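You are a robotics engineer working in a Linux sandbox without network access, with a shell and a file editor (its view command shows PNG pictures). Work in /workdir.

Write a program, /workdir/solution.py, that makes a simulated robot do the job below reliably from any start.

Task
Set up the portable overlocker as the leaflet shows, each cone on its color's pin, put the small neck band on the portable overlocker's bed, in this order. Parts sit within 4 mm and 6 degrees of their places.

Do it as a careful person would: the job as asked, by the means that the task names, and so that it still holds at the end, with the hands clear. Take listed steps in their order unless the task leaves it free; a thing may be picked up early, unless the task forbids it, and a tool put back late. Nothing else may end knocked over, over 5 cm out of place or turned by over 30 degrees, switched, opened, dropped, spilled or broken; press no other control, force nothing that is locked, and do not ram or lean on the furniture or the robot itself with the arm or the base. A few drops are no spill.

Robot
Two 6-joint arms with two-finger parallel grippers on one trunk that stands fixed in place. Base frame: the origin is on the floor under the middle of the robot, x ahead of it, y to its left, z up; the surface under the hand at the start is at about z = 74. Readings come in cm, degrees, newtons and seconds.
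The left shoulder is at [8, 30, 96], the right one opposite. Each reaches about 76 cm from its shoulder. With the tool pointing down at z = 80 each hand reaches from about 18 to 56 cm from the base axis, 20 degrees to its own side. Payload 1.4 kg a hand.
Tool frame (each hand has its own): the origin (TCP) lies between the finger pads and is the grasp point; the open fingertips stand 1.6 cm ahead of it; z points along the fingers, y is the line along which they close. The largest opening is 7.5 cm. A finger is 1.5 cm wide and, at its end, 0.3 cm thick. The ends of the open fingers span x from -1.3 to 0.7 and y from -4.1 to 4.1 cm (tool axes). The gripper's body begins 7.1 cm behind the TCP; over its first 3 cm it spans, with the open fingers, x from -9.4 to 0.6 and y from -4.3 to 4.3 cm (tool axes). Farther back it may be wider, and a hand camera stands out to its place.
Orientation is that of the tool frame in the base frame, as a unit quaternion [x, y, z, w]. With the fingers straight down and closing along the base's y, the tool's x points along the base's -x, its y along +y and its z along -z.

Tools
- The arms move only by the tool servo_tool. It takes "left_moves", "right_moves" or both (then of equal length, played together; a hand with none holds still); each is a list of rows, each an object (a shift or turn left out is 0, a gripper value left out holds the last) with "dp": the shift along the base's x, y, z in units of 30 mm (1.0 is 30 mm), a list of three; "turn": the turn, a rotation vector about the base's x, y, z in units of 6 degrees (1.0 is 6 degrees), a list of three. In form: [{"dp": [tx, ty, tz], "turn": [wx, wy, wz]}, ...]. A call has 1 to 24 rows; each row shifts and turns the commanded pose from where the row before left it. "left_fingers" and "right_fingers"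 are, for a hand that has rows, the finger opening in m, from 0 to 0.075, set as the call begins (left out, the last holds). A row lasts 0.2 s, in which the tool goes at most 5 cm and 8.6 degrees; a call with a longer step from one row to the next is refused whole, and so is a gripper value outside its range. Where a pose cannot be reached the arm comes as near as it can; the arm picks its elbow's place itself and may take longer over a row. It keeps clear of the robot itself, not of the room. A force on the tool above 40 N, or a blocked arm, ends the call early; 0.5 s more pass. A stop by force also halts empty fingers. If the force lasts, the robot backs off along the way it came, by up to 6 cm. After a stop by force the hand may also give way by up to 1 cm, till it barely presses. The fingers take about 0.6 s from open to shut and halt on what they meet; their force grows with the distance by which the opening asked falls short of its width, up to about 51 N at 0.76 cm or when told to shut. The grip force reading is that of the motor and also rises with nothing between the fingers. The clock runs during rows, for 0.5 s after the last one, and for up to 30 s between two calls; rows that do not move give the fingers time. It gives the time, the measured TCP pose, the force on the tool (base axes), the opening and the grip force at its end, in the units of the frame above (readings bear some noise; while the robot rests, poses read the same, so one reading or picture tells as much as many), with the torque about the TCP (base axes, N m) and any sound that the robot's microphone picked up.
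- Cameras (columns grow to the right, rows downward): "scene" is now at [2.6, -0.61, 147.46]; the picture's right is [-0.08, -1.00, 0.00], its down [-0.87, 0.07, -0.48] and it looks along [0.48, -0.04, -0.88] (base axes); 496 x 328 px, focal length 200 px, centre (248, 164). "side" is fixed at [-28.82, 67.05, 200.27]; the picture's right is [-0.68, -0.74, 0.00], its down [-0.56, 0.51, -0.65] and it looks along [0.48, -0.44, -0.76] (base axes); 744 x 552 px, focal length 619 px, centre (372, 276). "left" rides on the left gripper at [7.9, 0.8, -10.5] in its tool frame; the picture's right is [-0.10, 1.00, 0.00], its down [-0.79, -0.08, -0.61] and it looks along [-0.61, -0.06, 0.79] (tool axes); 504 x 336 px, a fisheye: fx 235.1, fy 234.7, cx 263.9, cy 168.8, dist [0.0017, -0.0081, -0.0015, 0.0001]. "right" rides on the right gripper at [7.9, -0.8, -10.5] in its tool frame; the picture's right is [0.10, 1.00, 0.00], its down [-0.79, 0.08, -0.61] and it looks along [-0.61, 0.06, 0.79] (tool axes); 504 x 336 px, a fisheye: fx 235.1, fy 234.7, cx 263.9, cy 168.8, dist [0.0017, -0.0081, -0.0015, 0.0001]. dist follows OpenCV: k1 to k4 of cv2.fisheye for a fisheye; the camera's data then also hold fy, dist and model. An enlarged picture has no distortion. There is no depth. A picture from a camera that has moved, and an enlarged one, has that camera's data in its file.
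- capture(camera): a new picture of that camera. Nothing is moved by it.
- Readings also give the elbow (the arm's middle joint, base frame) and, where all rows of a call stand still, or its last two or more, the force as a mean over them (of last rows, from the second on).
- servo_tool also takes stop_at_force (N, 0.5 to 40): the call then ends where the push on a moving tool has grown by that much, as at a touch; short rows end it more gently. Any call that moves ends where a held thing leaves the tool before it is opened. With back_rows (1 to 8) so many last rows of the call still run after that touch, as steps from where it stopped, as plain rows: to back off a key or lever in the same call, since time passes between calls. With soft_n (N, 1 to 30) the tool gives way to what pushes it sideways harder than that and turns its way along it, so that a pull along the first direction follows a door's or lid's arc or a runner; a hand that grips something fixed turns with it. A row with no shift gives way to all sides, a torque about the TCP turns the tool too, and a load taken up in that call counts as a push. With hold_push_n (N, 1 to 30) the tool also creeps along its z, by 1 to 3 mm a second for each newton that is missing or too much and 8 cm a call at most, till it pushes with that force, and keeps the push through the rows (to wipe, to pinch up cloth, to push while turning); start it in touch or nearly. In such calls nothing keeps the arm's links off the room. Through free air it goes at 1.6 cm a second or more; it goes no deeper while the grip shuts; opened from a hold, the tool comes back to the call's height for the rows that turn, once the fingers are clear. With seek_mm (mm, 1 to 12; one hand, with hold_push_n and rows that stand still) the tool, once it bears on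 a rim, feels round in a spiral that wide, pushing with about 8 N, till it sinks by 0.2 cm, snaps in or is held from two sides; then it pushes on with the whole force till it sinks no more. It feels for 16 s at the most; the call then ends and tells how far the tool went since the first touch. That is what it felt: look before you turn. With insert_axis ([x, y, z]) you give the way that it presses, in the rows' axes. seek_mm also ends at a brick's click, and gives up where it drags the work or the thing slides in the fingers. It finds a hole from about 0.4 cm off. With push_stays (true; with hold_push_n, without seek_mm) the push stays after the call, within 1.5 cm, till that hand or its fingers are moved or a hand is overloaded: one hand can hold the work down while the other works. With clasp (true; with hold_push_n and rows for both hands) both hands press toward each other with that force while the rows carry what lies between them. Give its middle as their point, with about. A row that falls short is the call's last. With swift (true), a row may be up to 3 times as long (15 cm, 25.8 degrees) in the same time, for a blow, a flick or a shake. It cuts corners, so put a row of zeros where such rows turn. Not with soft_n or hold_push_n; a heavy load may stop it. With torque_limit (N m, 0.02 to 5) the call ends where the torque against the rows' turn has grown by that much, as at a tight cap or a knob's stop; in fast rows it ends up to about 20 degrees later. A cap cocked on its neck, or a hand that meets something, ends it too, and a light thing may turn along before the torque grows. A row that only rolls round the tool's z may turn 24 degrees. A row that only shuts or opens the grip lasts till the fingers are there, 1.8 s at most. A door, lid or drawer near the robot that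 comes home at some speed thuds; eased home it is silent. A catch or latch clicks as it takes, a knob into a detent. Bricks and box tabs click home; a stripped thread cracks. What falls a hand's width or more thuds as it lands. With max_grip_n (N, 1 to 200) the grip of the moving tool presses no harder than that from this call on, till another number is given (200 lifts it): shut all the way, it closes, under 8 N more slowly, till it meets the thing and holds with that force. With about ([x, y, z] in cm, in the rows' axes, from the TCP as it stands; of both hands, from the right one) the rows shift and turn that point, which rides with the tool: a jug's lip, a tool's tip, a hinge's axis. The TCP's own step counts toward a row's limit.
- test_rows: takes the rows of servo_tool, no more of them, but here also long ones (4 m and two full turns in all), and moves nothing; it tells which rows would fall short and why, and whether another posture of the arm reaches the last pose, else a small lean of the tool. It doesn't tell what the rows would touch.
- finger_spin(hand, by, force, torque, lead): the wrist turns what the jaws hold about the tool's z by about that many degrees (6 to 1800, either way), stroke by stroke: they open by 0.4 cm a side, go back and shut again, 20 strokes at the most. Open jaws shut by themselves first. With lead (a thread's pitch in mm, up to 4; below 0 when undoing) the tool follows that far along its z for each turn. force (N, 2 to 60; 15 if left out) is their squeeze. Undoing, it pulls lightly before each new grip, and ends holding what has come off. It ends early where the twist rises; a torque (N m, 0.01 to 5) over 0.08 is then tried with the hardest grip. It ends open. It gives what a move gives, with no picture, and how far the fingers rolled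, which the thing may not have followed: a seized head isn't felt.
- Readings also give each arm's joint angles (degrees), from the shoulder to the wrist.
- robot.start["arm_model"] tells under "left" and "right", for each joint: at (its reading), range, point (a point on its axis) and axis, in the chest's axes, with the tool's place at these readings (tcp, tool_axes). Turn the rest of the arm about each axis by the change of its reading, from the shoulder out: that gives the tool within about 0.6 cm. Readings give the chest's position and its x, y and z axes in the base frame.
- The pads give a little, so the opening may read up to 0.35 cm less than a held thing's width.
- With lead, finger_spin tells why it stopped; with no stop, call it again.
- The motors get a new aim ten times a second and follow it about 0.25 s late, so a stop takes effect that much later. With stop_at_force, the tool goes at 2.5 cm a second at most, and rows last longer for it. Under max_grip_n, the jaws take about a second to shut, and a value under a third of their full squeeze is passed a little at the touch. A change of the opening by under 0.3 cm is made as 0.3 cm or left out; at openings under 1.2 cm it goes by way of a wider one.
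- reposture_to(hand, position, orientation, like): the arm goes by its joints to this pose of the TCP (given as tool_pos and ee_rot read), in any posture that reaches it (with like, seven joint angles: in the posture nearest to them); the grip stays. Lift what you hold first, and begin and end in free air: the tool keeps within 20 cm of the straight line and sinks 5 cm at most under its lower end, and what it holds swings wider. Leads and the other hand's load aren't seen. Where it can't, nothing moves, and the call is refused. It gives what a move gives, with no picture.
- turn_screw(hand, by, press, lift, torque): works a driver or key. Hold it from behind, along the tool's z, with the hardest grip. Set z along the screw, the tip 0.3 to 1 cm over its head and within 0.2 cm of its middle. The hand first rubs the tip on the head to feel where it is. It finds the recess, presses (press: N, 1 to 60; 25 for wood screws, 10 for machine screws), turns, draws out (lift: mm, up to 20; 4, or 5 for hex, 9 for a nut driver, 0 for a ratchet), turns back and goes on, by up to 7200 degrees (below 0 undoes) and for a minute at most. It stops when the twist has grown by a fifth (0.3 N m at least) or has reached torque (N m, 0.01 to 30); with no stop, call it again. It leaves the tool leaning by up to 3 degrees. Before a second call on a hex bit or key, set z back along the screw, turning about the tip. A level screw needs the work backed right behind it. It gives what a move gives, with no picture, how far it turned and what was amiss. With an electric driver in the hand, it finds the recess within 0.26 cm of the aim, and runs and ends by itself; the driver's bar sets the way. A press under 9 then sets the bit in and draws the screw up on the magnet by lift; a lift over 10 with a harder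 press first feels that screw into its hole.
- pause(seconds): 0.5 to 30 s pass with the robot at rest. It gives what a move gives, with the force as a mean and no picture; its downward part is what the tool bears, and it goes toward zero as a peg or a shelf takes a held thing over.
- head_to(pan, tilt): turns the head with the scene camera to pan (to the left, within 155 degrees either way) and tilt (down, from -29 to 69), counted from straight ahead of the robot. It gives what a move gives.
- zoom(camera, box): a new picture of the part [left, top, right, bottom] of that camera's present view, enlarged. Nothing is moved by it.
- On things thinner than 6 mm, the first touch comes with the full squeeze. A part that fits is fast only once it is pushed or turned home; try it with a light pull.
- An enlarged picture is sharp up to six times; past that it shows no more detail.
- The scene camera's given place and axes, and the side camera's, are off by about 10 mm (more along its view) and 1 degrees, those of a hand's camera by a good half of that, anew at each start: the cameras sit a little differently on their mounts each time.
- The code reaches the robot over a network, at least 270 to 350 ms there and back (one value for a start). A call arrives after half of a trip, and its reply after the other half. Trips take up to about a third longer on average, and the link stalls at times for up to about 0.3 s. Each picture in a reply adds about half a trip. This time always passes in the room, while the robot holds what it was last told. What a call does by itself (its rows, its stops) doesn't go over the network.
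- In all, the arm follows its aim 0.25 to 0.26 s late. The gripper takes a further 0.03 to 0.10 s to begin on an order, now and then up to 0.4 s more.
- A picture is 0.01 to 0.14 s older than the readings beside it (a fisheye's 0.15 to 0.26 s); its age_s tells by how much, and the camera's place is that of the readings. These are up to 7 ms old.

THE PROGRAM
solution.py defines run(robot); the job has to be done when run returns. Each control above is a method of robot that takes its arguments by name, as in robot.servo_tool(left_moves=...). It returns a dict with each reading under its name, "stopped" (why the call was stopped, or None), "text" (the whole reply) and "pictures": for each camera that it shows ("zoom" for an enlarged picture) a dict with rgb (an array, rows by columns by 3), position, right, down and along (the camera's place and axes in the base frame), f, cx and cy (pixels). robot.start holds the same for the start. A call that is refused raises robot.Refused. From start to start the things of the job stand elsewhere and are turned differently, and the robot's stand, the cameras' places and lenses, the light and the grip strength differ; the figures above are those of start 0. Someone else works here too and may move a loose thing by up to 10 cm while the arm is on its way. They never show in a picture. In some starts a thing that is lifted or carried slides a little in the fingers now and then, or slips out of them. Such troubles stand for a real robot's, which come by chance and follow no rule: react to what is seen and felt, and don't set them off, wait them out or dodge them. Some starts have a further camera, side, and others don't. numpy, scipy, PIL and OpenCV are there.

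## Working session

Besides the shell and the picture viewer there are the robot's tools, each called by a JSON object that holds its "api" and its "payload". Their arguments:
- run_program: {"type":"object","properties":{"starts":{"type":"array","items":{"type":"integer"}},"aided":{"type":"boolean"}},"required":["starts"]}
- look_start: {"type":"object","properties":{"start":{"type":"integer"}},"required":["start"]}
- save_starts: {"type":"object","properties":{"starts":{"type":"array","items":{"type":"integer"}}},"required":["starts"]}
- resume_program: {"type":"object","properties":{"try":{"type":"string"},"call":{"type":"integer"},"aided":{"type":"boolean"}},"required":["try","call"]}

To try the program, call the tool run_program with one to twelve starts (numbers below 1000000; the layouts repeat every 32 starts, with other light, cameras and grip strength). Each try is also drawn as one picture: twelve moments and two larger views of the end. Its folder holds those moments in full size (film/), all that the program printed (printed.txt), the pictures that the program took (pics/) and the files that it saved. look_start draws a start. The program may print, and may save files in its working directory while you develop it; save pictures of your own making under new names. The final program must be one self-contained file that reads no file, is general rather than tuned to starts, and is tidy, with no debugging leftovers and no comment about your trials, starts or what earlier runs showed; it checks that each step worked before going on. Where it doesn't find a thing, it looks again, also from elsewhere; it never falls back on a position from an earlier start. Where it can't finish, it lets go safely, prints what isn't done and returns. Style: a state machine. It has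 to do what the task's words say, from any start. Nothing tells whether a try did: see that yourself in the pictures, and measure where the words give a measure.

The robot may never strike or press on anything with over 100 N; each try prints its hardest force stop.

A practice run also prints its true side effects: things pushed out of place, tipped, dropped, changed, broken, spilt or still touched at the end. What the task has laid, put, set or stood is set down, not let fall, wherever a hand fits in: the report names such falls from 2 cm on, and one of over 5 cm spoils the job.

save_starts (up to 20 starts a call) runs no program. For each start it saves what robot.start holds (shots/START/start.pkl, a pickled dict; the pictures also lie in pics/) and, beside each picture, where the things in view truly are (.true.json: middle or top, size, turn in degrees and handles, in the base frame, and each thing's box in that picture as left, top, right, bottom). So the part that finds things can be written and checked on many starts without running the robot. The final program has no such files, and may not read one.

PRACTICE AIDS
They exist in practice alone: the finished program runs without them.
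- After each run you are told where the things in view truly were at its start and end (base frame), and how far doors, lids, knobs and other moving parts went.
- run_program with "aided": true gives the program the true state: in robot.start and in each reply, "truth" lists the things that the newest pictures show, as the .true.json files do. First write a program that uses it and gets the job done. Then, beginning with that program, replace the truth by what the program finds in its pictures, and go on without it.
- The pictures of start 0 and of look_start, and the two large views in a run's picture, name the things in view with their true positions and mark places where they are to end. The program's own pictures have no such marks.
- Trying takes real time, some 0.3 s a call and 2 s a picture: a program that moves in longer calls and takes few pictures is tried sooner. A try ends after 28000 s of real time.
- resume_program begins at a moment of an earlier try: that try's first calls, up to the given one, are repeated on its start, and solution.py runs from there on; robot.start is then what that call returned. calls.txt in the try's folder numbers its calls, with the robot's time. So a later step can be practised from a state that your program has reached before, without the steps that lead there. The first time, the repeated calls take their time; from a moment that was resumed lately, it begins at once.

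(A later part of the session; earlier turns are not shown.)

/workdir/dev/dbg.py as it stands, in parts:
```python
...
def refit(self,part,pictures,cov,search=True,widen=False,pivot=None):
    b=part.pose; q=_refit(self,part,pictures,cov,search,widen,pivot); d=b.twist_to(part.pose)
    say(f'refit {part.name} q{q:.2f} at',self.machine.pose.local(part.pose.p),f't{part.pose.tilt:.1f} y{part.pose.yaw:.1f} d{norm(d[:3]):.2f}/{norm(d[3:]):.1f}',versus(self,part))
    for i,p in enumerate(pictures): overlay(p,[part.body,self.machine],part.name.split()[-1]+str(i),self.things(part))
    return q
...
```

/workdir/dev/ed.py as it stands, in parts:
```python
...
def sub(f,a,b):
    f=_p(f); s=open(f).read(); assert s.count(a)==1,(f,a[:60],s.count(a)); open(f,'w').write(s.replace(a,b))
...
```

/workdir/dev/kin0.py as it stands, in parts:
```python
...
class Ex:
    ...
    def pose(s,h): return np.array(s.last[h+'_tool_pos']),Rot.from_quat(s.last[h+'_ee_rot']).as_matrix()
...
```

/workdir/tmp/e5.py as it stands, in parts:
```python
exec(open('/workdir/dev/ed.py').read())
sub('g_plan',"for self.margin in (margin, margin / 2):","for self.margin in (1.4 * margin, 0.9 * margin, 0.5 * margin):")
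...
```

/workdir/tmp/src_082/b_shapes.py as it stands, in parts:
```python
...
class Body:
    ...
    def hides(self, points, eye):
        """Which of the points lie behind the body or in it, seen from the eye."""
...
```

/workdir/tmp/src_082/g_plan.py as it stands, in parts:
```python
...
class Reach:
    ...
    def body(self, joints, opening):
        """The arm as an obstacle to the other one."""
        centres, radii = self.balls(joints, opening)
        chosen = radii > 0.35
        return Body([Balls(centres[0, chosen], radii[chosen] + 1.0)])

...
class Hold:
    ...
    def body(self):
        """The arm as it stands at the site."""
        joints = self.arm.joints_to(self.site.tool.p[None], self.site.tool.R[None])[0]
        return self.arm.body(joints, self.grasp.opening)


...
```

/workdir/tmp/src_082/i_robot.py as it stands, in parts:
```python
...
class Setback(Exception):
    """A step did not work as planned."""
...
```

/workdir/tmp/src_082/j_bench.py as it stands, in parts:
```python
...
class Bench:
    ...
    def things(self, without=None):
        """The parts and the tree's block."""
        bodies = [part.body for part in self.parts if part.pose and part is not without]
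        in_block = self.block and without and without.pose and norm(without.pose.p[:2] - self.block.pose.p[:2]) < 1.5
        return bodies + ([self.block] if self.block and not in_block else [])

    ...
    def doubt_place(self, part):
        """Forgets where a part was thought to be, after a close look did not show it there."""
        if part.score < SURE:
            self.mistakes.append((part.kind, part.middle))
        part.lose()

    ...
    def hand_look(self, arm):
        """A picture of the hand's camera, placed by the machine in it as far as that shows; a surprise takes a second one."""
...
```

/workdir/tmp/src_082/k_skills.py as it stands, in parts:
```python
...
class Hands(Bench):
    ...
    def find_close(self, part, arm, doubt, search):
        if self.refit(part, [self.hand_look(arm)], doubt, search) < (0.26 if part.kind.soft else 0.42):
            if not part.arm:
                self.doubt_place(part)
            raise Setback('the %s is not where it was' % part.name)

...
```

```bash
cd /workdir && sed -n 73,340p src/k_skills.py
```

```text
    def lift(self, part, height):
        arm = part.arm
        stopped = arm.glide(arm.tool.shifted(height * Z), 0.8)['stopped']
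        part.ride()
        if stopped:
            self.release(part)
            raise Setback('the %s did not come up' % part.name)
        arm.exit = None

    def let_go(self, part, arm, way):
        """Opens the hand, if it still holds the part, and draws it back."""
        if part.arm:
            self.release(part)
        arm.exit = arm.tool.shifted(way)
        self.withdraw(arm)

    def withdraw(self, arm):
        """Takes the hand out of close quarters, if it is in any."""
        target, arm.exit = arm.exit, None
        stopped = target and arm.glide(target, 1.2)['stopped']
        if self.load(arm):
            self.load(arm).ride()
        if stopped:
            raise Setback('the %s hand met something as it drew back' % arm.name)

    def see_held(self, part, search=False, from_head=False):
        """Finds with the hand's own camera, and the scene camera if asked, how the part lies in it; cloth is only felt."""
        arm = part.arm
        if arm.opening < SHUT or part.kind.soft and not part.grasp.holds(arm.opening):
            raise Setback('the %s has slipped out' % part.name)
        pictures = [self.hand_look(arm)]
        if part.kind.soft:
            return
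        if from_head:
            pictures.append(self.head_look(part.middle))
        doubt, before = turned(spread((0.25, 0.08, 0.25), (1.5, 3, 1.5)), arm.tool.R), part.pose
        quality = self.refit(part, pictures, doubt, search, widen=True)
        unmoved = part.kind.round and norm(part.pose.p - before.p) < 0.3
        if quality < (0.28 if unmoved else 0.38):
            raise Setback('the %s is not in the hand as it was' % part.name)

    def watcher(self, part, point, all_eyes):
        """A way to find the held part's foot near the point from two sides, with the other hand's camera and the head's.

        The holding hand's own camera joins in if asked, or where the other views do not cross.
        """
        arm, postures, places = self.rig.other(part.arm), [], []
        for _ in range(2):
            joints = self.viewpoint(arm, point + np.outer([0.3, 1.2, 2.2], Z), (14, 34), other_sides(point, places), part)
            if joints is not None:
                p, R = arm.true_poses(Posture(arm.side, joints))
                postures.append(joints)
                places.append(Pose(p[0], R[0])(arm.mount.p))
        if not postures:
            return partial(self.see_held, part, from_head=all_eyes)
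        bearings = np.radians([heading(place - point) for place in (*places, self.rig.view.pose.p)])
        all_eyes = all_eyes or np.sin(bearings[:, None] - bearings).max() < 0.45

        def watch():
            pictures = [self.hand_look(part.arm)] if all_eyes else []
            for joints in sorted(postures, key=lambda posture: travel(posture, arm.joints)):
                if travel(joints, arm.joints) > 1.5:
                    self.travel_to(arm, joints)
                picture = self.hand_look(arm)
                pictures += [picture, arm.close_up(picture, point + 1.5 * Z, 60)]
            pictures += [self.head_look(point + 8 * Z), self.head_look(part.mark)]
            if self.refit(part, pictures, spread((0.45, 0.45, 0.2), 2.5)) < 0.3:
                raise Setback('the %s is not in the hand as it was' % part.name)

        return watch

    @staticmethod
    def tool_for(part, goal, near):
        """The tool pose, close to near in its turn, that puts the held part at the goal."""
        now = near.R @ part.grip.R
        if part.kind.round:
            R = spin_onto(now[:, 2], goal.R[:, 2]) @ now
        else:
            R = max(goal.R @ part.kind.symmetries, key=lambda option: np.trace(option.T @ now))
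        return Pose(goal.p, R) @ part.grip.inv()

    def line_up(self, part, goal):
        """Takes the held part to the goal in short steps; as long as the joints keep sliding, they steer it finely."""
        arm, height = part.arm, part.pose.p[2] - goal.p[2]
        for left in np.linspace(height, 0, int(np.clip(height / 0.28, 1, 4)) + 1)[1:]:
            miss = (part.pose.p - goal.p) * (X + Y)
            target = goal.shifted(left * Z + unit(miss) * min(0.4 * norm(miss), 0.08))
            tool = self.tool_for(part, target, arm.tool)
            if norm(arm.tool.twist_to(tool)[3:]) > 15:
                raise Setback('the %s has turned in the hand' % part.name)
            stopped = arm.glide(tool, stop_at_force=GUARD)['stopped']
            part.ride()
            if stopped or norm(part.pose.p - target.p) > 1.5:
                raise Setback('the %s did not get over its place' % part.name)

    def lower(self, part, goal, push, least):
        """Lowers the held part till it rests or is at the least height over the goal; tells its height."""
        arm = part.arm
        arm.exit = arm.exit or arm.tool
        arm.creep(part.pose.p[2] - goal.p[2] - least, push)
        part.ride()
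        return part.pose.p[2] - goal.p[2]

    def put_down(self, part, goal):
        """Lowers the held part onto a level top."""
        self.line_up(part, goal.shifted(2 * Z))
        if self.lower(part, goal, 3, -2.5) > 1.7:
            raise Setback('the %s meets something on its way down' % part.name)

    def insert(self, part, step, goal):
        """Lines the held part up over its guide and lowers it to its seat; where it meets the rim, it tries again."""
        arm, mouth = part.arm, goal.shifted(step.mouth * Z)
        look = partial(self.see_held, part, from_head=step.witness is Witness.HEAD)
        sight_line = upright(0 * Z, heading(part.pose.p - arm.tool(arm.mount.p)))
        for attempt, shift in enumerate(sight_line(RETRY_SHIFTS)):
            if step.witness is Witness.HAND and attempt in (0, 1, 4):
                look = self.watcher(part, mouth.p, attempt > 0)
            if attempt or step.witness:
                look()
            for _ in range(3):
                self.line_up(part, mouth.shifted(shift + 1.2 * Z))
                look()
                if norm((part.pose.p - mouth.p - shift)[:2]) < 0.4 and (goal.inv() @ part.pose).tilt < 2.5:
                    break
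            if step.corner is None or goal.tilt > 10 or not self.corner_in(part, mouth.shifted(shift), step.corner, look):
                self.line_up(part, mouth.shifted(shift + 0.3 * Z))
            height = self.lower(part, goal, 3, step.mouth - 2)
            for push in (6, 11):
                if step.drop + 0.3 < height < step.mouth - 0.9:
                    height = self.lower(part, goal, push, -0.6)
            if height < max(step.drop + 0.42, min(step.mouth - 1.5, 1.8)):
                return
            self.lift(part, step.drop + step.rise - height)
        raise Setback('the %s does not go in' % part.name)

    def corner_in(self, part, mouth, corner, look):
        """Dips a corner of the held part into its tray, draws it against the walls and levels the part, if there is room."""
        arm, side = part.arm, np.sign(corner)
        tipped = Pose(corner, spin(np.cross(Z, side * [5, 11, 0]))) @ Pose(-corner)
        over, inside = Pose(Z - 0.3 * side) @ tipped, Pose(0.4 * side - 0.8 * Z)
        stations = [mouth @ pose for pose in (over, over.shifted(-1.8 * Z), inside @ tipped, inside)]
        tools = [self.tool_for(part, station, arm.tool) for station in stations]
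        joints, room = arm.joints_to(np.array([tool.p for tool in tools]), np.array([tool.R for tool in tools]))
        if room.min() < 1 or arm.clearance(joints, arm.opening, self.obstacles(arm, part)).min() < 0:
            return False
        arm.exit = arm.tool
        for station in stations:
            if arm.glide(self.tool_for(part, station, arm.tool), 0.3, stop_at_force=GUARD)['stopped']:
                raise Setback('the %s is caught on its way in' % part.name)
            part.ride()
            if station is stations[0]:
                look()
        return True

    def drop_in(self, part, goal):
        """Opens the hand over the seat; a part that stays up on its guide is gripped again before it can topple."""
        arm, grasp = part.arm, part.grasp
        self.release(part)
        part.pose = Pose((part.pose.p + goal.p) / 2, part.pose.R)
        quality = self.refit(part, [self.hand_look(arm), self.head_look(part.middle)], spread((0.3, 0.3, 0.7), (3, 3, 1)))
        if quality > 0.5 and part.pose.p[2] > goal.p[2] + 0.8:
            self.grip(part, arm, grasp, part.pose.inv() @ arm.tool)
            raise Setback('the %s has not dropped into its seat' % part.name)

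    def tip_in(self, part, goal):
        """Lets a part that leans on its end down along the opening finger, and draws it against that end of its seat."""
        arm = part.arm
        self.release(part)
        part.pose = goal
        arm.glide(arm.tool.shifted(1.5 * unit((arm.tool.p - goal.p) * (X + Y))), 0.3)

    def see_lean(self, part, foot, witness):
        """How far a part leans within the play that its foot has, as its lower end and its bar's ends show; 0 if unclear."""
        pictures = [self.hand_look(witness)] + [self.head_look(part.pose(part.kind.mark + end * X)) for end in (-10, 10)]
        part.pose = Pose(foot, part.pose.R)
        quality = self.refit(part, pictures, spread(0.08, 2), pivot=foot)
        return part.pose.tilt if quality > 0.55 and part.pose.tilt < 4.5 else 0

    @staticmethod
    def right_up(part, foot):
        """Swings the held part about its foot till it should be plumb."""
        righting = spin(1.1 * spin_of(spin_onto(part.pose.R[:, 2], Z)))
        part.arm.glide(Pose(foot, righting) @ Pose(-foot) @ part.arm.tool, 0.15, stop_at_force=GUARD / 2)
        part.ride()

    def stand_plumb(self, part, foot):
        """Lets go of a tall part with play in its seat so that it stays plumb; one that sinks aside is gripped again."""
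        arm, witness, grasp, hold = part.arm, self.rig.other(part.arm), part.grasp, None
        for _ in range(20):
            if hold:
                arm.glide(part.pose @ hold, 0.3, stop_at_force=GUARD / 2)
                self.grip(part, arm, grasp, hold)
            for _ in range(4):
                if self.see_lean(part, foot, witness) < 0.35:
                    break
                self.right_up(part, foot)
            hold = part.grip.inv()
            self.release(part)
            self.rig.call('pause', seconds=2.0)
            if self.see_lean(part, foot, witness) < ALLOWED_LEAN:
                return
        print('not done: the %s still leans by %.1f degrees' % (part.name, part.pose.tilt))

    def bare_share(self, part):
        """How much of the held part's grey peg the scene camera shows where its stand would cover it."""
        picture = self.head_look(part.pose.p)
        across = unit(np.cross(part.pose.p - picture.pose.p, Z))
        points = part.pose.p + np.outer(np.linspace(0.8, 2.2, 8), Z) + np.linspace(-1.2, 1.2, 9)[:, None, None] * across
        tint = Picture.sample(picture.image, picture.project(points)) / self.rig.view.white
        return (np.ptp(tint, axis=2) < 0.3 * tint.max(2)).mean(1).max()

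    def draw_out(self, part, way):
        """Rights a part in its stand and rocks it up out of that; a stand that clings to it is put down again."""
        arm, rocking = part.arm, np.diff(2.7 * np.sin(np.arange(MAX_ROWS + 1) * np.pi / 3))
        self.right_up(part, part.pose.p)
        start = part.pose
        if start.p[2] < TABLE_TOP + 2:
            self.block = Body(part.kind.stand, start)
        for _ in range(3):
            rows = [row_of(np.r_[0.085 * Z, turn * start.R[:, 1]]) for turn in rocking]
            arm.send(rows, about=(part.pose.p - arm.tool.p).tolist())
            part.ride()
            self.lift(part, start.p[2] + part.kind.lift - part.pose.p[2])
            if self.bare_share(part) > 0.35:
                return
            if self.lower(part, start, 3, -0.5) > 2.5:
                self.lift(part, 2.5)
                return
        self.let_go(part, arm, way)
        raise Setback('the %s sticks in its stand' % part.name)

    def check_seat(self, part, arm, goal):
        """Whether the part is seen to sit at the goal; in doubt it is looked at again from elsewhere."""
        picture, seen = self.hand_look(arm), False
        for width in (1, 2, 4):
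            if picture:
                doubt = width ** 2 * spread((0.25, 0.25, 0.4), 2)
                seen = self.refit(part, [picture, self.head_look(part.mark)], doubt) > 0.52
            if seen and part.sits_at(goal):
                return True
            picture = width < 4 and self.look_at(part.pose(part.kind.skin[:12]), (20, 36), without=part)
        if not seen:
            for arm in self.rig.arms:
                self.park(arm)
            part.lose()
        return False

    def check_cloth(self, part, arm):
        """Whether the cloth lies on the bed, where it makes a patch of its size that is darker than the white top."""
        self.park(arm)
        x, y = np.meshgrid(np.arange(-15.5, -4.4, 0.25), np.arange(-26, -7.9, 0.25))
        points = self.machine.pose(np.dstack([x, y, 0 * x + BED_TOP + 0.2]))
        picture = self.head_look(points.mean((0, 1)))
        shade = Picture.sample(picture.value, picture.project(points))
        area = (shade < 0.86 * np.percentile(shade, 90)).sum() * 0.25 ** 2
        if area < 0.68 * np.prod(np.ptp(part.kind.skin, axis=0)[:2]):
            part.lose()
        return part.pose is not None
```

```bash
cd /workdir && python dev/ends.py 084 && ls runs/084_start227 && cat dev/ends.py
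```

```text
calls.txt
film
film.png
pics
printed.txt
solution.py
import sys,glob,cv2,numpy as np
ims=[]
for d in sorted(sum((glob.glob(f'/workdir/runs/{a}*') for a in sys.argv[1:]),[])):
    im=cv2.imread(sorted(glob.glob(d+'/film/*.png'))[-1]); h,w=im.shape[:2]
    c=cv2.resize(im[int(.16*h):int(.86*h),int(.2*w):int(.8*w)],(560,432),interpolation=cv2.INTER_CUBIC)
    cv2.putText(c,d.split('start')[-1],(8,28),0,1,(0,255,255),2); ims.append(c)
while len(ims)%3: ims.append(0*ims[0])
cv2.imwrite('/workdir/tmp/ends.png',np.vstack([np.hstack(ims[i:i+3]) for i in range(0,len(ims),3)]))
```

View /workdir/tmp/ends.png

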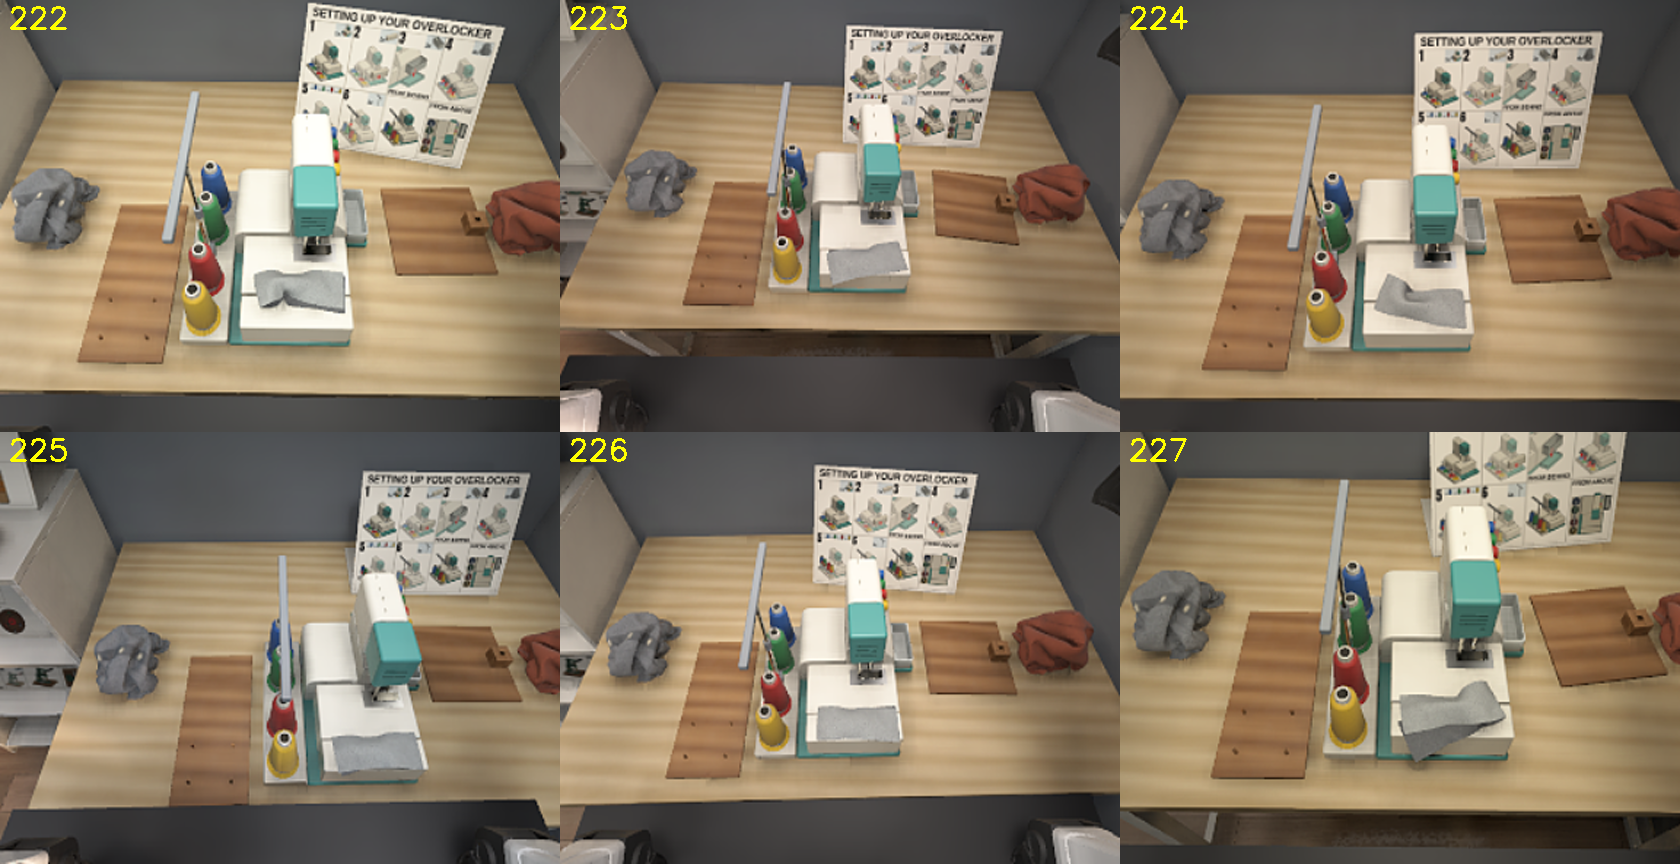

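```bash
cd /workdir && sed -n 1,14p src/k_skills.py && grep -n "def hides" -A32 src/b_shapes.py | head -120; cat dev/build.py; cat runs/082_start214/printed.txt; ls dev
```

```text
# --------------------------------------------------------------------------- the skills

RETRY_SHIFTS = 0.14 * np.array([0 * X, 0 * X, -X, Y, X, -Y, -2.2 * X, 2.2 * X])
ALLOWED_LEAN = 1.2  # degrees; the tree's middle is then 3 mm from its place
Witness = Enum('Witness', 'HEAD HAND')  # who looks on from a second side: the scene camera or the other hand's


class Hands(Bench):
    """What the arms can do with the parts."""

    def find_close(self, part, arm, doubt, search):
        if self.refit(part, [self.hand_look(arm)], doubt, search) < (0.26 if part.kind.soft else 0.42):
236:    def hides(self, points, eye):
237-        """Which of the points lie behind the body or in it, seen from the eye."""
238-        points, eye = self.pose.local(points), self.pose.local(eye)
239-        lengths = np.linalg.norm(eye - points, axis=1)
240-        rays = (eye - points) / lengths[:, None]
241-        inverse = 1 / np.where(np.abs(rays) < 1e-9, 1e-9, rays)
242-        hidden = np.zeros(len(points), bool)
243-        for shape in self.solids:
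244-            a, b = (shape.low - points) * inverse, (shape.high - points) * inverse
245-            enter, leave = np.maximum(np.minimum(a, b).max(1), 0), np.minimum(np.maximum(a, b).min(1), lengths)
246-            test = np.flatnonzero((enter < leave) & ~hidden)
247-            if len(test):
248-                hidden[test] = shape.crossed(points[test], rays[test], enter[test], leave[test])
249-        return hidden
250-
251-    def outline(self, eye):
252-        """Outline rows in the outer frame, with tangents a step long, and the colour within each."""
253-        local = self.pose.local(eye)
254-        drawn = [s for s in self.shapes if s.weight]
255-        parts = [s.outline(local) for s in drawn]
256-        counts, rows = [len(p) for p in parts], np.vstack(parts)
257-        colours = np.repeat([COLOUR_NAMES.index(s.colour) for s in drawn], counts)
258-        rows[:, 3:6] *= np.repeat([s.step for s in drawn], counts)[:, None]
259-        rows[:, :9] = (rows[:, :9].reshape(-1, 3) @ self.pose.R.T).reshape(-1, 9)
260-        rows[:, :3] += self.pose.p
261-        return rows, colours
import glob,sys,base64,pickle
s=''.join(open(f).read() for f in sorted(glob.glob('/workdir/src/[a-z]_*.py')))
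for f in sys.argv[1:]:
    if '@' in f:
        run,call=f.split('@'); d=glob.glob(f'/workdir/runs/{run}*')[0]
        st=pickle.load(open('/workdir/shots/0/start.pkl','rb')); st={k:v for k,v in st.items() if k.startswith(('left','right','pictures'))}
        st['pictures']={k:{**v,'rgb':v['rgb'][:40,:40].copy()} for k,v in st['pictures'].items() if k in('left','right')}
        s+=f'\nRESUME=({call},{base64.b64encode(open(f"{d}/snap{call}.pkl","rb").read())})\nRESUME_START=pickle.loads(base64.b64decode({base64.b64encode(pickle.dumps(st))}))\n'
    else: s+='\n\n'+open('/workdir/dev/'+f+'.py').read()
open('/workdir/solution.py','w').write(s); compile(s,'solution.py','exec'); print(s.count('\n'),'lines',len(s)//1000,'kB')
setback: no way to bring the cone holder to its place
setback: the cone holder is not where it was
setback: no way to bring the cone holder to its place
setback: the cone holder is not where it was
all done
aid.py
arm1.py
arm2.py
ba1.py
ba2.py
bands.py
bench.py
bias.py
build.py
catch.py
chk.py
dbg.py
ed.py
ends.py
feas.py
feas2.py
fing1.py
grip0.py
kin0.py
lg
lib.py
mach0.py
mbench.py
mid
mk
mont.py
off.py
pfit.py
pick0.py
reheld.py
replay.py
slips.py
sm
sv.py
sv2.py
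sv3.py
svtest.py
tab.py
tab2.py
tr.py
unused.py
view0.py
wt.py
wt2.py
x1.py
x10.py
x11.py
x12.py
x13.py
x2.py
x3.py
x4.py
x5.py
x6.py
x7.py
x8.py
x9.py
x_board.py
x_cfg.py
x_cor.py
x_drop.py
x_ext.py
x_faces.py
x_first.py
x_lean.py
x_mid.py
x_plumb.py
x_rel.py
x_rock.py
x_slip.py
x_treelog.py
x_wig.py
```

```bash
cd /workdir && cat src/f_parts.py
```

```text
# --------------------------------------------------------------------------- how each thing is taken

SHUT = 0.12  # fingers closer than this hold nothing
BOX_FALLS = (90 * X, 180 * X, 90 * Y)  # on its side, on its top, on its end


class Grasp:
    """A tool pose in a part's frame; the fingers meet it at width and come with gap to spare on each side.

    Its cost counts always, its sway only when the part is seated with it. One that tips lets a leaning part down as it opens.
    With a shy one the hand, as it leaves, keeps out of the part's play.
    """

    def __init__(self, spot, R, width, cost, gap=1.0, finger_point=(-0.1, 0, 1.1), sway=0.0, tips=False, shy=False):
        self.pose = Pose(spot - R @ finger_point, R)
        self.width, self.cost, self.sway, self.tips, self.shy = width, cost, sway, tips, shy
        self.opening = min(width + 2 * gap, MAX_OPENING)

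    def holds(self, opening):
        return max(self.width - 0.8, SHUT) < opening < self.width + 0.8

    def at(self, pose):
        """The same grasp as it truly came about."""
        other = copy(self)
        other.pose = pose
        return other


class Kind:
    """What all parts of one sort have in common.

    It is known by the shape that shows most of its colour; falls are the turns by which it may lie otherwise than upright.
    A part with a stand cannot stand upright without it; one that is let go with its lean falls upright.
    A holed one has nothing but two holes in its underside to tell that from its top.
    Its play is the shapes that it may sweep in its seat.
    """

    def __init__(self, shapes, turns, grasps, lift, squeeze, showy=0, falls=(), lean=None, stand=None, play=None,
                 soft=False, holed=False):
        self.body, self.grasps, self.lift, self.squeeze, self.play = Body(shapes), grasps, lift, squeeze, play
        self.round, self.boxy, self.stand, self.soft, self.holed = turns > 2, falls is BOX_FALLS, stand, soft, holed
        self.symmetries = about(2, np.arange(turns) * 360 / turns)
        low, high = self.body.bounds()
        self.middle, self.skin = (low + high) / 2, skin_points(self.body)
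        self.showy, self.colour = shapes[showy], shapes[showy].colour.replace('pale', 'white')
        self.mark = (self.showy.low + self.showy.high) / 2
        self.rests = [self.touching(turn) for turn in (0 * X, *falls)]
        self.leans = [self.touching(lean * X)] if lean else []

    def touching(self, turn):
        """The pose in which the part, so turned, touches the level zero."""
        R = spin(turn)
        return Pose(-min(self.skin @ R[2]) * Z, R)

    def settled(self, pose):
        """How the part lies after it is let go on the table in this pose."""
        foot = min(pose(self.skin), key=lambda point: point[2])
        return Pose(foot, spin_onto(pose.R[:, 2], Z)) @ Pose(-foot) @ pose if 10 < pose.tilt < 60 else pose

    def unspun(self, covariance, pose):
        """The covariance of a pose without the turn that does not show on a round part."""
        flat = turned(np.diag([1, 1, 1, 1, 1, 0.01 if self.round else 1]), pose.R)
        return flat @ covariance @ flat

    def rolled(self, pose, angle):
        """The pose turned about the part's long middle line."""
        return pose @ Pose(self.middle, spin(angle * X)) @ Pose(-self.middle)

    def turnings(self, rest, step):
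        """The distinct orientations of a rest, in steps about the vertical."""
        period = 360 if 1 < rest.tilt < 179 else step if self.round else 180
        return about(2, np.arange(0, period, step)) @ rest.R


def skin_points(body):
    """Points spread over the body's edges and sides."""
    eyes = 500 * np.array([X, Y, X + Y, X - Y, Z + 0.01 * X])
    points = np.vstack([s.outline(eye)[:, :3] for s in body.shapes if s.weight for eye in eyes])
    chosen, room = [], np.full(len(points), np.inf)
    while room.max() > 1.1:
        chosen.append(points[room.argmax()])
        room = np.minimum(room, np.linalg.norm(points - chosen[-1], axis=1))
    return np.array(chosen)


def lean_cost(tilt, best):
    return ((tilt - best) / 60) ** 2


def fallen_box_grasps(x, width, height):
    """Across a box that lies on its side, and one that lies on its top."""
    side, top = (90, (x, 1.3 - width / 2, height / 2), height), (180, (0, 0, 2.3), width)
    return [Grasp(spot, spin(turn * X) @ aimed(yaw, tilt), span, 1.5 + lean_cost(tilt, 0) / 2, 0.9, (-0.2, 0, FINGER_TIP))
            for yaw, turn, spot, span in ((0, *side), (180, *side), (0, *top)) for tilt in range(-50, 51, 10)]


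def holder_kind():
    grasps = [Grasp(1.75 * Z, aimed(0, tilt), 3.3, lean_cost(tilt, 15), 0.9) for tilt in range(-90, 91, 10)]
    grasps += [Grasp(0.15 * Z, aimed(0, tilt), 4.75, 2.0, 0.9) for tilt in range(130, 231, 20)]
    return Kind(holder_shapes(), 36, grasps, 3.0, 15, 1, falls=(110.6 * X, 180 * X), lean=38)


def cone_kind(colour):
    grasps = [Grasp(height * Z, aimed(0, tilt), width, lean_cost(tilt, 25) + cost, 0.9)
              for height, width, cost in ((7.6, 4.5, 0), (5.2, 4.95, 0.5)) for tilt in range(-80, 91, 10)]
    grasps += [Grasp(height * Z, aimed(0, sign * tilt), width, 1.5 + tilt / 100, 0.9)
               for height, width in ((5.2, 4.95), (3.4, 5.3)) for tilt in range(100, 151, 10) for sign in (1, -1)]
    return Kind(cone_shapes(colour), 36, grasps, 3.0, 20, falls=(95.5 * X,))


def extension_kind():
    grasps = [Grasp((x, 0, 6.2), aimed(0, tilt), 5.5, lean_cost(tilt, 10) + abs(x) / 2, 0.9,
                    (0.6 if tilt >= 0 else -0.45, 0, FINGER_TIP))
              for x in (0, -2) for tilt in range(-40, 51, 10)]
    grasps += [Grasp((-6, 0, 3.65), aimed(0, tilt), 5.5, 1.5, 0.9) for tilt in range(60, 121, 15)]
    return Kind(extension_shapes(), 2, grasps + fallen_box_grasps(0, 5.5, 7.3), 3.0, 45, falls=BOX_FALLS, lean=25, holed=True)


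def catcher_kind():
    grasps = [Grasp((x, y, 2.8), aimed(0, tilt), 0.25, lean_cost(tilt, 15) + abs(x) / 6, 0.7)
              for x in (0, -1.5, -3) for y in (-2.12, 2.12) for tilt in range(-40, 61, 10)]
    grasps += [Grasp((x, y, 2.9), aimed(90, tilt), 0.25, lean_cost(tilt, 15) + 0.8 + abs(y) / 2, 0.7)
               for x in (-5.37, 5.37) for y in (0, -0.5) for tilt in range(-40, 51, 5)]
    grasps += [Grasp((x, y, 2.9), aimed(90, tilt), 0.25, 1.5 + y, 2.4, tips=True)
               for x in (-5.37, 5.37) for y in (0.4, 0.8) for tilt in range(19, 30, 2)]
    return Kind(catcher_shapes(), 2, grasps + fallen_box_grasps(-5.0, 4.5, 4.0), 3.0, 30, falls=BOX_FALLS, lean=30)


def tree_kind():
    play = [Box((-14, 14), (-2.5, 2.5), (27.2, 30)), Box((-13.5, 13.5), (-1.2, 1.2), (26.4, 27.4))]
    grasps = [Grasp((x, 0, 27.9), aimed(0, tilt), 1.4, lean_cost(tilt, 30) + abs(x) / 3, 1.1, (-0.3, 0, 0.8), 4.0)
              for x in (0, -2.6) for tilt in range(-40, 81, 10)]
    grasps += [Grasp(height * Z, aimed(yaw, tilt), width, lean_cost(tilt, 70) + cost, 1.0, (-0.4, 0, depth), shy=True)
               for height, width, depth, cost in ((15.0, 1.45, 0.3, 0), (11.0, 0.9, 0.7, 0.5))
               for yaw in range(0, 180, 10) for tilt in (55, 62, 69, 76, 83, 90)]
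    grasps += [Grasp(15.0 * Z, aimed(yaw, tilt), 1.45, lean_cost(tilt, 80) + 1.5, 0.8, (-0.2, 0, FINGER_TIP - 0.15), shy=True)
               for yaw in range(60, 121, 10) for tilt in (62, 69, 76, 83, 90)]  # shallow, for a tree that has fallen
    return Kind(tree_shapes(), 2, grasps, 5.5, 45, 5, falls=(90 * X,), stand=block_shapes(), play=play)


def band_kind():
    grasps = [Grasp(0.5 * Z, aimed(0, tilt), 0.6, lean_cost(tilt, 0), 3.4, (0.6 if tilt >= 0 else -0.45, 0, FINGER_TIP))
              for tilt in range(-30, 41, 10)]
    return Kind(band_shapes(), 2, grasps, 6.0, 45, soft=True)
```

View /workdir/runs/082_start214/film.png

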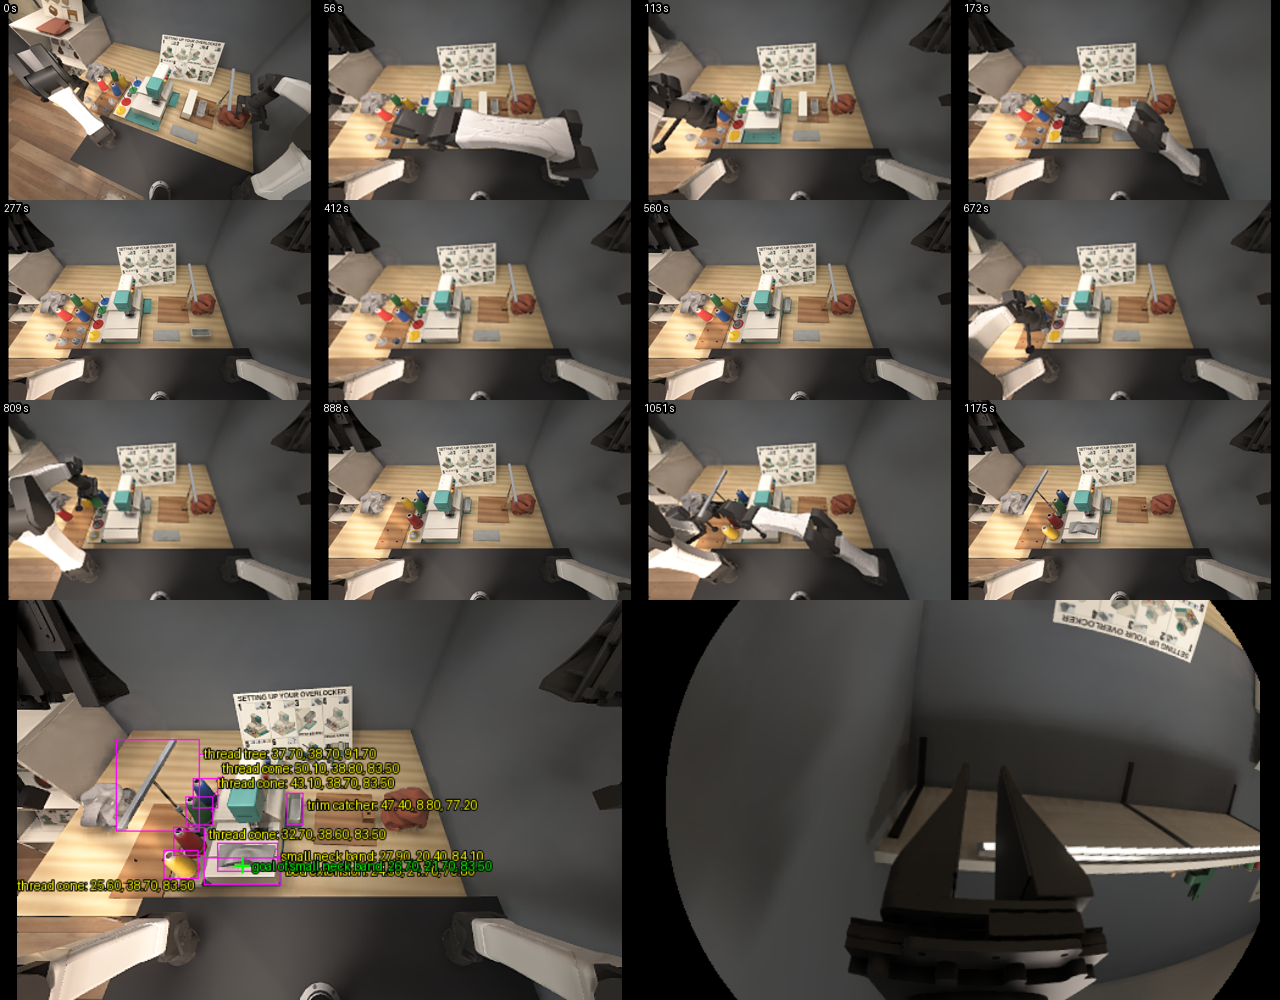

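```bash
cd /workdir && cat > tmp/e1.py <<'EOF'
exec(open('/workdir/dev/ed.py').read())
sub('k_skills.py','''    def find_close(self, part, arm, doubt, search):
        if self.refit(part, [self.hand_look(arm)], doubt, search) < (0.26 if part.kind.soft else 0.42):
            if not part.arm:
                self.doubt_place(part)
            raise Setback('the %s is not where it was' % part.name)
''','''    def find_close(self, part, arm, doubt, search):
        """Finds the part with the hand's camera; without a search, one that other parts now hide stays where it was just seen."""
        picture, before = self.hand_look(arm), part.pose
        if self.refit(part, [picture], doubt, search) >= (0.26 if part.kind.soft else 0.42):
            return
        hidden = np.any([body.hides(before(part.kind.skin), picture.pose.p) for body in self.things(part)], axis=0).mean()
        if not part.arm:
            if hidden > 0.5 and not search:
                part.pose = before
                return
            self.doubt_place(part)
        raise Setback('the %s is not where it was' % part.name)
''')
EOF
cat dev/ed.py; cat dev/dbg.py; cat dev/mid; cat dev/replay.py
```

```text
def _p(f): return '/workdir/'+f if '/' in f else f'/workdir/src/{f}.py'
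def sub(f,a,b):
    f=_p(f); s=open(f).read(); assert s.count(a)==1,(f,a[:60],s.count(a)); open(f,'w').write(s.replace(a,b))
def between(f,a,b,new):
    f=_p(f); s=open(f).read(); assert s.count(a)==1,(f,a[:60],s.count(a)); i=s.index(a); j=s.index(b,i+1) if b else len(s); open(f,'w').write(s[:i]+new+s[j:])
import pickle,time,traceback,os
np.set_printoptions(suppress=True,precision=2,linewidth=200)
T0=time.time(); DBG={'n':0,'truth':None,'calls':0}; LOGF=open('log.txt','w')
def say(*a): print(f'[{DBG["calls"]}|{DBG.get("clock",0):.0f}|{time.time()-T0:.0f}]',*a,flush=True,file=LOGF)
_call=Rig.call
def call(self,control,**kw):
    try: r=_call(self,control,**kw)
    except Exception as e: say('REFUSED',control,e); raise
    DBG['calls']+=1; DBG['clock']=r.get('clock',DBG.get('clock',0))
    if r.get('truth') and r.get('pictures'): DBG['truth']=r['truth']
    if r.get('stopped'): say('STOPPED',str(r['stopped'])[:110])
    if 'sound' in r.get('text','').lower(): say('SOUND',[l for l in r['text'].split('\n') if 'sound' in l.lower()])
    DBG['last']=r
    return r
Rig.call=call
def overlay(pic,bodies,tag,others=(),scale=2):
    im=cv2.resize((255*(pic.rgb[...,::-1]/255.)**.75).astype(np.uint8),None,fx=scale,fy=scale,interpolation=cv2.INTER_CUBIC)
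    for b in bodies:
        e=Edges(pic,b,[o for o in bodies if o is not b]+list(others),b.pose.p)
        for u,w in zip(e.pixels,e.crease):
            cv2.circle(im,tuple(np.round(((u+.5)*scale-.5)*8).astype(int)),6,(255,255,0) if w else (255,0,255),-1,cv2.LINE_AA,3)
    cv2.imwrite(f'o{DBG["calls"]:04d}_{tag}.jpg',im,[1,85])
def true_machine():
    for t in DBG['truth'] or []:
        if 'top' in t: DBG['M']=upright(t['top'],t['yaw'])@Pose((11,17,-9.5))
    return DBG.get('M')
def versus(bench,part):
    M=true_machine()
    if M is None: return ''
    mine=bench.machine.pose.local(part.middle); C=[t for t in DBG['truth'] if t['name'].split()[-1]==part.name.split()[-1] and 'centre' in t]
    if not C: return 'untold'
    t=min(C,key=lambda t:norm(M.local(t['centre'])-mine))
    return f"err {mine-M.local(t['centre'])} true tilt {t.get('tilt')} yaw {t.get('yaw')}"
_refit=Bench.refit
def refit(self,part,pictures,cov,search=True,widen=False,pivot=None):
    b=part.pose; q=_refit(self,part,pictures,cov,search,widen,pivot); d=b.twist_to(part.pose)
    say(f'refit {part.name} q{q:.2f} at',self.machine.pose.local(part.pose.p),f't{part.pose.tilt:.1f} y{part.pose.yaw:.1f} d{norm(d[:3]):.2f}/{norm(d[3:]):.1f}',versus(self,part))
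    for i,p in enumerate(pictures): overlay(p,[part.body,self.machine],part.name.split()[-1]+str(i),self.things(part))
    return q
Bench.refit=refit
_learn=Arm.learn
def learn(self,pic,lm,others):
    b=self.tool; f=_learn(self,pic,lm,others); d=b.twist_to(self.tool)
    if f<.5 or norm(d[:3])>.3 or norm(d[3:])>.6 or not self.calibrated: say(f'learn {self.name} q{f:.2f} n{DBG["fit"].agreed:.0f}',d if f else '')
    if not self.calibrated: overlay(pic,[lm],'cal',others,1)
    return f
Arm.learn=learn
_fm=Arm.find_mount
def fm(self,pic):
    q,m=_fm(self,pic); say(f'mount {self.name} q{q:.2f}',self.given_mount.twist_to(m),pic.white); return q,m
Arm.find_mount=fm
_survey=Bench.survey
def survey(self,*a):
    p=_survey(self,*a); overlay(p,[self.machine]+[q.body for q in self.parts if q.pose],'survey',scale=1)
    lost=[q.name for q in self.parts if not q.pose]; say('survey M',self.machine.pose.p,f'{self.machine.pose.yaw:.1f}','lost',lost,'heaps',len(self.heaps))
    return p
Bench.survey=survey
_ex=Bench.examine
def examine(self,part):
    b=part.pose; _ex(self,part); say('examined',b(part.kind.middle),f't{b.tilt:.0f} ->',part.middle,f't{part.pose.tilt:.0f} z',part.pose.R[:,2],versus(self,part))
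Bench.examine=examine
_sh=shows_holes
def shows_holes(p,pose):
    r=_sh(p,pose); say('holes',r,f'facing {unit(p.pose.p-pose.p)@pose.R[:,2]:.2f}'); overlay(p,[Body(extension_shapes(),pose)],'under'); return r
_lower=Hands.lower
def lower(self,part,goal,force,least):
    b=goal.local(part.pose.p); h=_lower(self,part,goal,force,least); say(f'lower F{force} from {b} h {h:.2f}',goal.local(part.pose.p)[:2],np.round(DBG['last'].get(part.arm.name+'_force',0))); return h
Hands.lower=lower
_bs=Hands.bare_share
def bare_share(self,part):
    r=_bs(self,part); say('BARE',round(float(r),2),[(t['centre'],t['tilt']) for t in DBG['truth'] or [] if 'fittings' in t['name']]); return r
Hands.bare_share=bare_share
_grip=Hands.grip
def grip(self,part,arm,grasp,hold):
    try: _grip(self,part,arm,grasp,hold)
    finally: say('grip',arm.opening,'of',grasp.width)
Hands.grip=grip
_follow=Arm.follow
def follow(self,path,speed):
    ok=_follow(self,path,speed)
    if not ok: say('MISS joints',self.joints,'path',np.round(path).astype(int).tolist(),txt(DBG['last']))
    return ok
Arm.follow=follow
_bring=Bench.bring
def bring(self,part,tool):
    t=time.process_time(); _bring(self,part,tool); d=part.arm.tool.p-tool.p; t=time.process_time()-t
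    if norm(d[:2])>.8 or t>3: say('bring aside',d,f'{t:.0f}s')
Bench.bring=bring
def traced(name):
    f=getattr(Job,name)
    def g(self):
        if name not in('plan','survey'): say('==',name.upper(),self.step.name)
        try: r=f(self)
        except Setback as e: say('!! SETBACK',e); raise
        except Exception as e: say('!! SETBACK EXC',traceback.format_exc()); raise
        if name=='plan' and r not in(State.SEARCH,State.EXAMINE):
            l=self.leg; d=lambda s:s and f'{s.cost:.1f}(t{angle_between(s.tool.R[:,2],-Z):.0f} h{heading(s.tool.R[:,2]):.0f})'
            say(f'== PLAN {self.step.name} {l.cost:.1f} {l.arm.name} w{l.grasp.width}',self.part.pose.p,d(l.pick),d(l.place),'final' if l.final else f'via {l.target.p} {l.target.yaw:.0f}/{l.target.tilt:.0f}','air' if l.taker else '','yield' if self.hands.heaps_yield else '')
        return r
    setattr(Job,name,g)
for _s in State:
    if _s is not State.END: traced(_s.name.lower())
def txt(r): return (r['text'].split('clock')[0]+'|'+r['text'].split('head pan')[1][20:]).replace('\n',' ')[:600]
FITS=[]; _fit=fit_pose
def fit_pose(body,pictures,covariance,others=(),pivot=None,search=True,thorough=False):
    pics=[(int(p.rgb.sum()),p.pose,p.white,list(p.blockers)) for p in pictures]
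    f=DBG['fit']=_fit(body,pictures,covariance,others,pivot,search,thorough)
    if pictures[0].rgb.shape[1]<600 and len(FITS)<400: FITS.append(dict(call=DBG['calls'],pics=pics,body=body,cov=covariance,others=list(others),pivot=pivot,search=search,fit=f,truth=DBG['truth']))
    return f
def dump():
    import sys,types
    m=types.ModuleType(__name__); m.__dict__.update(globals()); sys.modules[__name__]=m
    pickle.dump(FITS,open('fits.pkl','wb'))
_run=run
def run(robot):
    try: _run(robot)
    finally: dump(); print(f'real {time.time()-T0:.0f}s, cpu {time.process_time():.0f}s, {DBG["calls"]} calls, {__import__("resource").getrusage(0).ru_maxrss>>10} MB')
SETBACKS_A_STEP=int(7)
import io,base64
def snapshot(job):
    import sys,types
    m=types.ModuleType(__name__); m.__dict__.update(globals()); sys.modules[__name__]=m
    kinds=[s.kind for s in job.steps]
    class P(pickle.Pickler):
        def persistent_id(s,o):
            if o is job.robot: return 'robot'
            if isinstance(o,Kind): return kinds.index(o)
    with open(f'snap{DBG["calls"]}.pkl','wb') as f: P(f).dump(job.__dict__)
def restore(job,data):
    kinds=[s.kind for s in job.steps]; robot=job.robot
    class U(pickle.Unpickler):
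        def persistent_load(s,k): return robot if k=='robot' else kinds[k]
        def find_class(s,m,n): return globals()[n] if n in globals() and not m.startswith(('numpy','scipy','builtins','copyreg')) else super().find_class(m,n)
    job.__dict__.update(U(io.BytesIO(data)).load())
_plan=Job.plan
def plan(self):
    snapshot(self); return _plan(self)
Job.plan=plan
RESUME=None
_init=Job.__init__
def init(self,robot):
    if RESUME is None: return _init(self,robot)
    class Fake: start=RESUME_START
    _init(self,Fake); self.robot=robot; restore(self,base64.b64decode(RESUME[1])); DBG['calls']=RESUME[0]
    Job.start=lambda self:State.PLAN
Job.__init__=init
#!/usr/bin/env python
# mid "0,1,2" "5": dbg build that begins anew with these steps done and these parts handled
import sys,os,pickle,base64
os.system('python /workdir/dev/build.py dbg')
st=pickle.load(open('/workdir/shots/0/start.pkl','rb')); st={k:v for k,v in st.items() if k.startswith(('left','right','pictures'))}
st['pictures']={k:{**v,'rgb':v['rgb'][:40,:40].copy()} for k,v in st['pictures'].items() if k in('left','right')}
open('/workdir/solution.py','a').write(f'\nMID_DONE=[{sys.argv[1]}]\nMID_HANDLED=[{sys.argv[2]}]\nMID_START=pickle.loads(base64.b64decode({base64.b64encode(pickle.dumps(st))}))\n'+open('/workdir/dev/x_mid.py').read())
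exec(open('/workdir/dev/lib.py').read())
class Mouth(Patch): pass
class U(pickle.Unpickler):
    def find_class(self,m,n): return globals()[n] if n in globals() and not m.startswith(('numpy','scipy','builtins','copyreg')) else super().find_class(m,n)
class Run:
    def __init__(s,d):
        s.d=glob.glob(f'/workdir/runs/{d}*')[0]; s.fits=U(open(s.d+'/fits.pkl','rb')).load(); s.files={}
        for f in glob.glob(s.d+'/pics/*.png'):
            if 'side' not in f: s.files[int(cv2.imread(f).sum())]=f
    def pics(s,r):
        out=[]
        for key,pose,white,bl in r['pics']:
            f=s.files[key]; d=json.load(open(f[:-3]+'json')); d['rgb']=cv2.imread(f)[...,::-1].copy()
            p=Picture(d,white); p.pose=pose; p.blockers=bl; out.append(p)
        return out
    def at(s,call): return [r for r in s.fits if r['call']==call]
def is_machine(r): return len(r['body'].shapes)>20
def show(pics,body,others,out,reach=4,half=60,scale=6):
    ims=[]
    for p in pics:
        e=Edges(p,body,others,body.pose.p); off,cl=e.measure(reach)
        im=cv2.resize((255*(p.rgb[...,::-1]/255.)**.7).astype(np.uint8),None,fx=scale,fy=scale,interpolation=cv2.INTER_CUBIC)
        T=lambda u:tuple(np.round((u+.5)*scale-.5).astype(int))
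        for u,n,o,c in zip(e.pixels,e.normals,off,cl):
            cv2.circle(im,T(u),1,(255,0,255),-1); cv2.line(im,T(u),T(u+o*n),(0,255,0) if c>.3 else (0,200,255) if c>.1 else (0,0,255),1); cv2.circle(im,T(u+o*n),2,(0,255,0) if c>.3 else (0,200,255) if c>.1 else (0,0,255),-1)
        c=(e.pixels.min(0)+e.pixels.max(0))/2; h=max(half,int(np.ptp(e.pixels,axis=0).max()/2+8))
        x,y=(c*scale).astype(int); im=cv2.copyMakeBorder(im,*[h*scale]*4,0)[y:y+2*h*scale,x:x+2*h*scale]
        ims.append(cv2.resize(im,(600,600),interpolation=cv2.INTER_AREA))
    return ims
```

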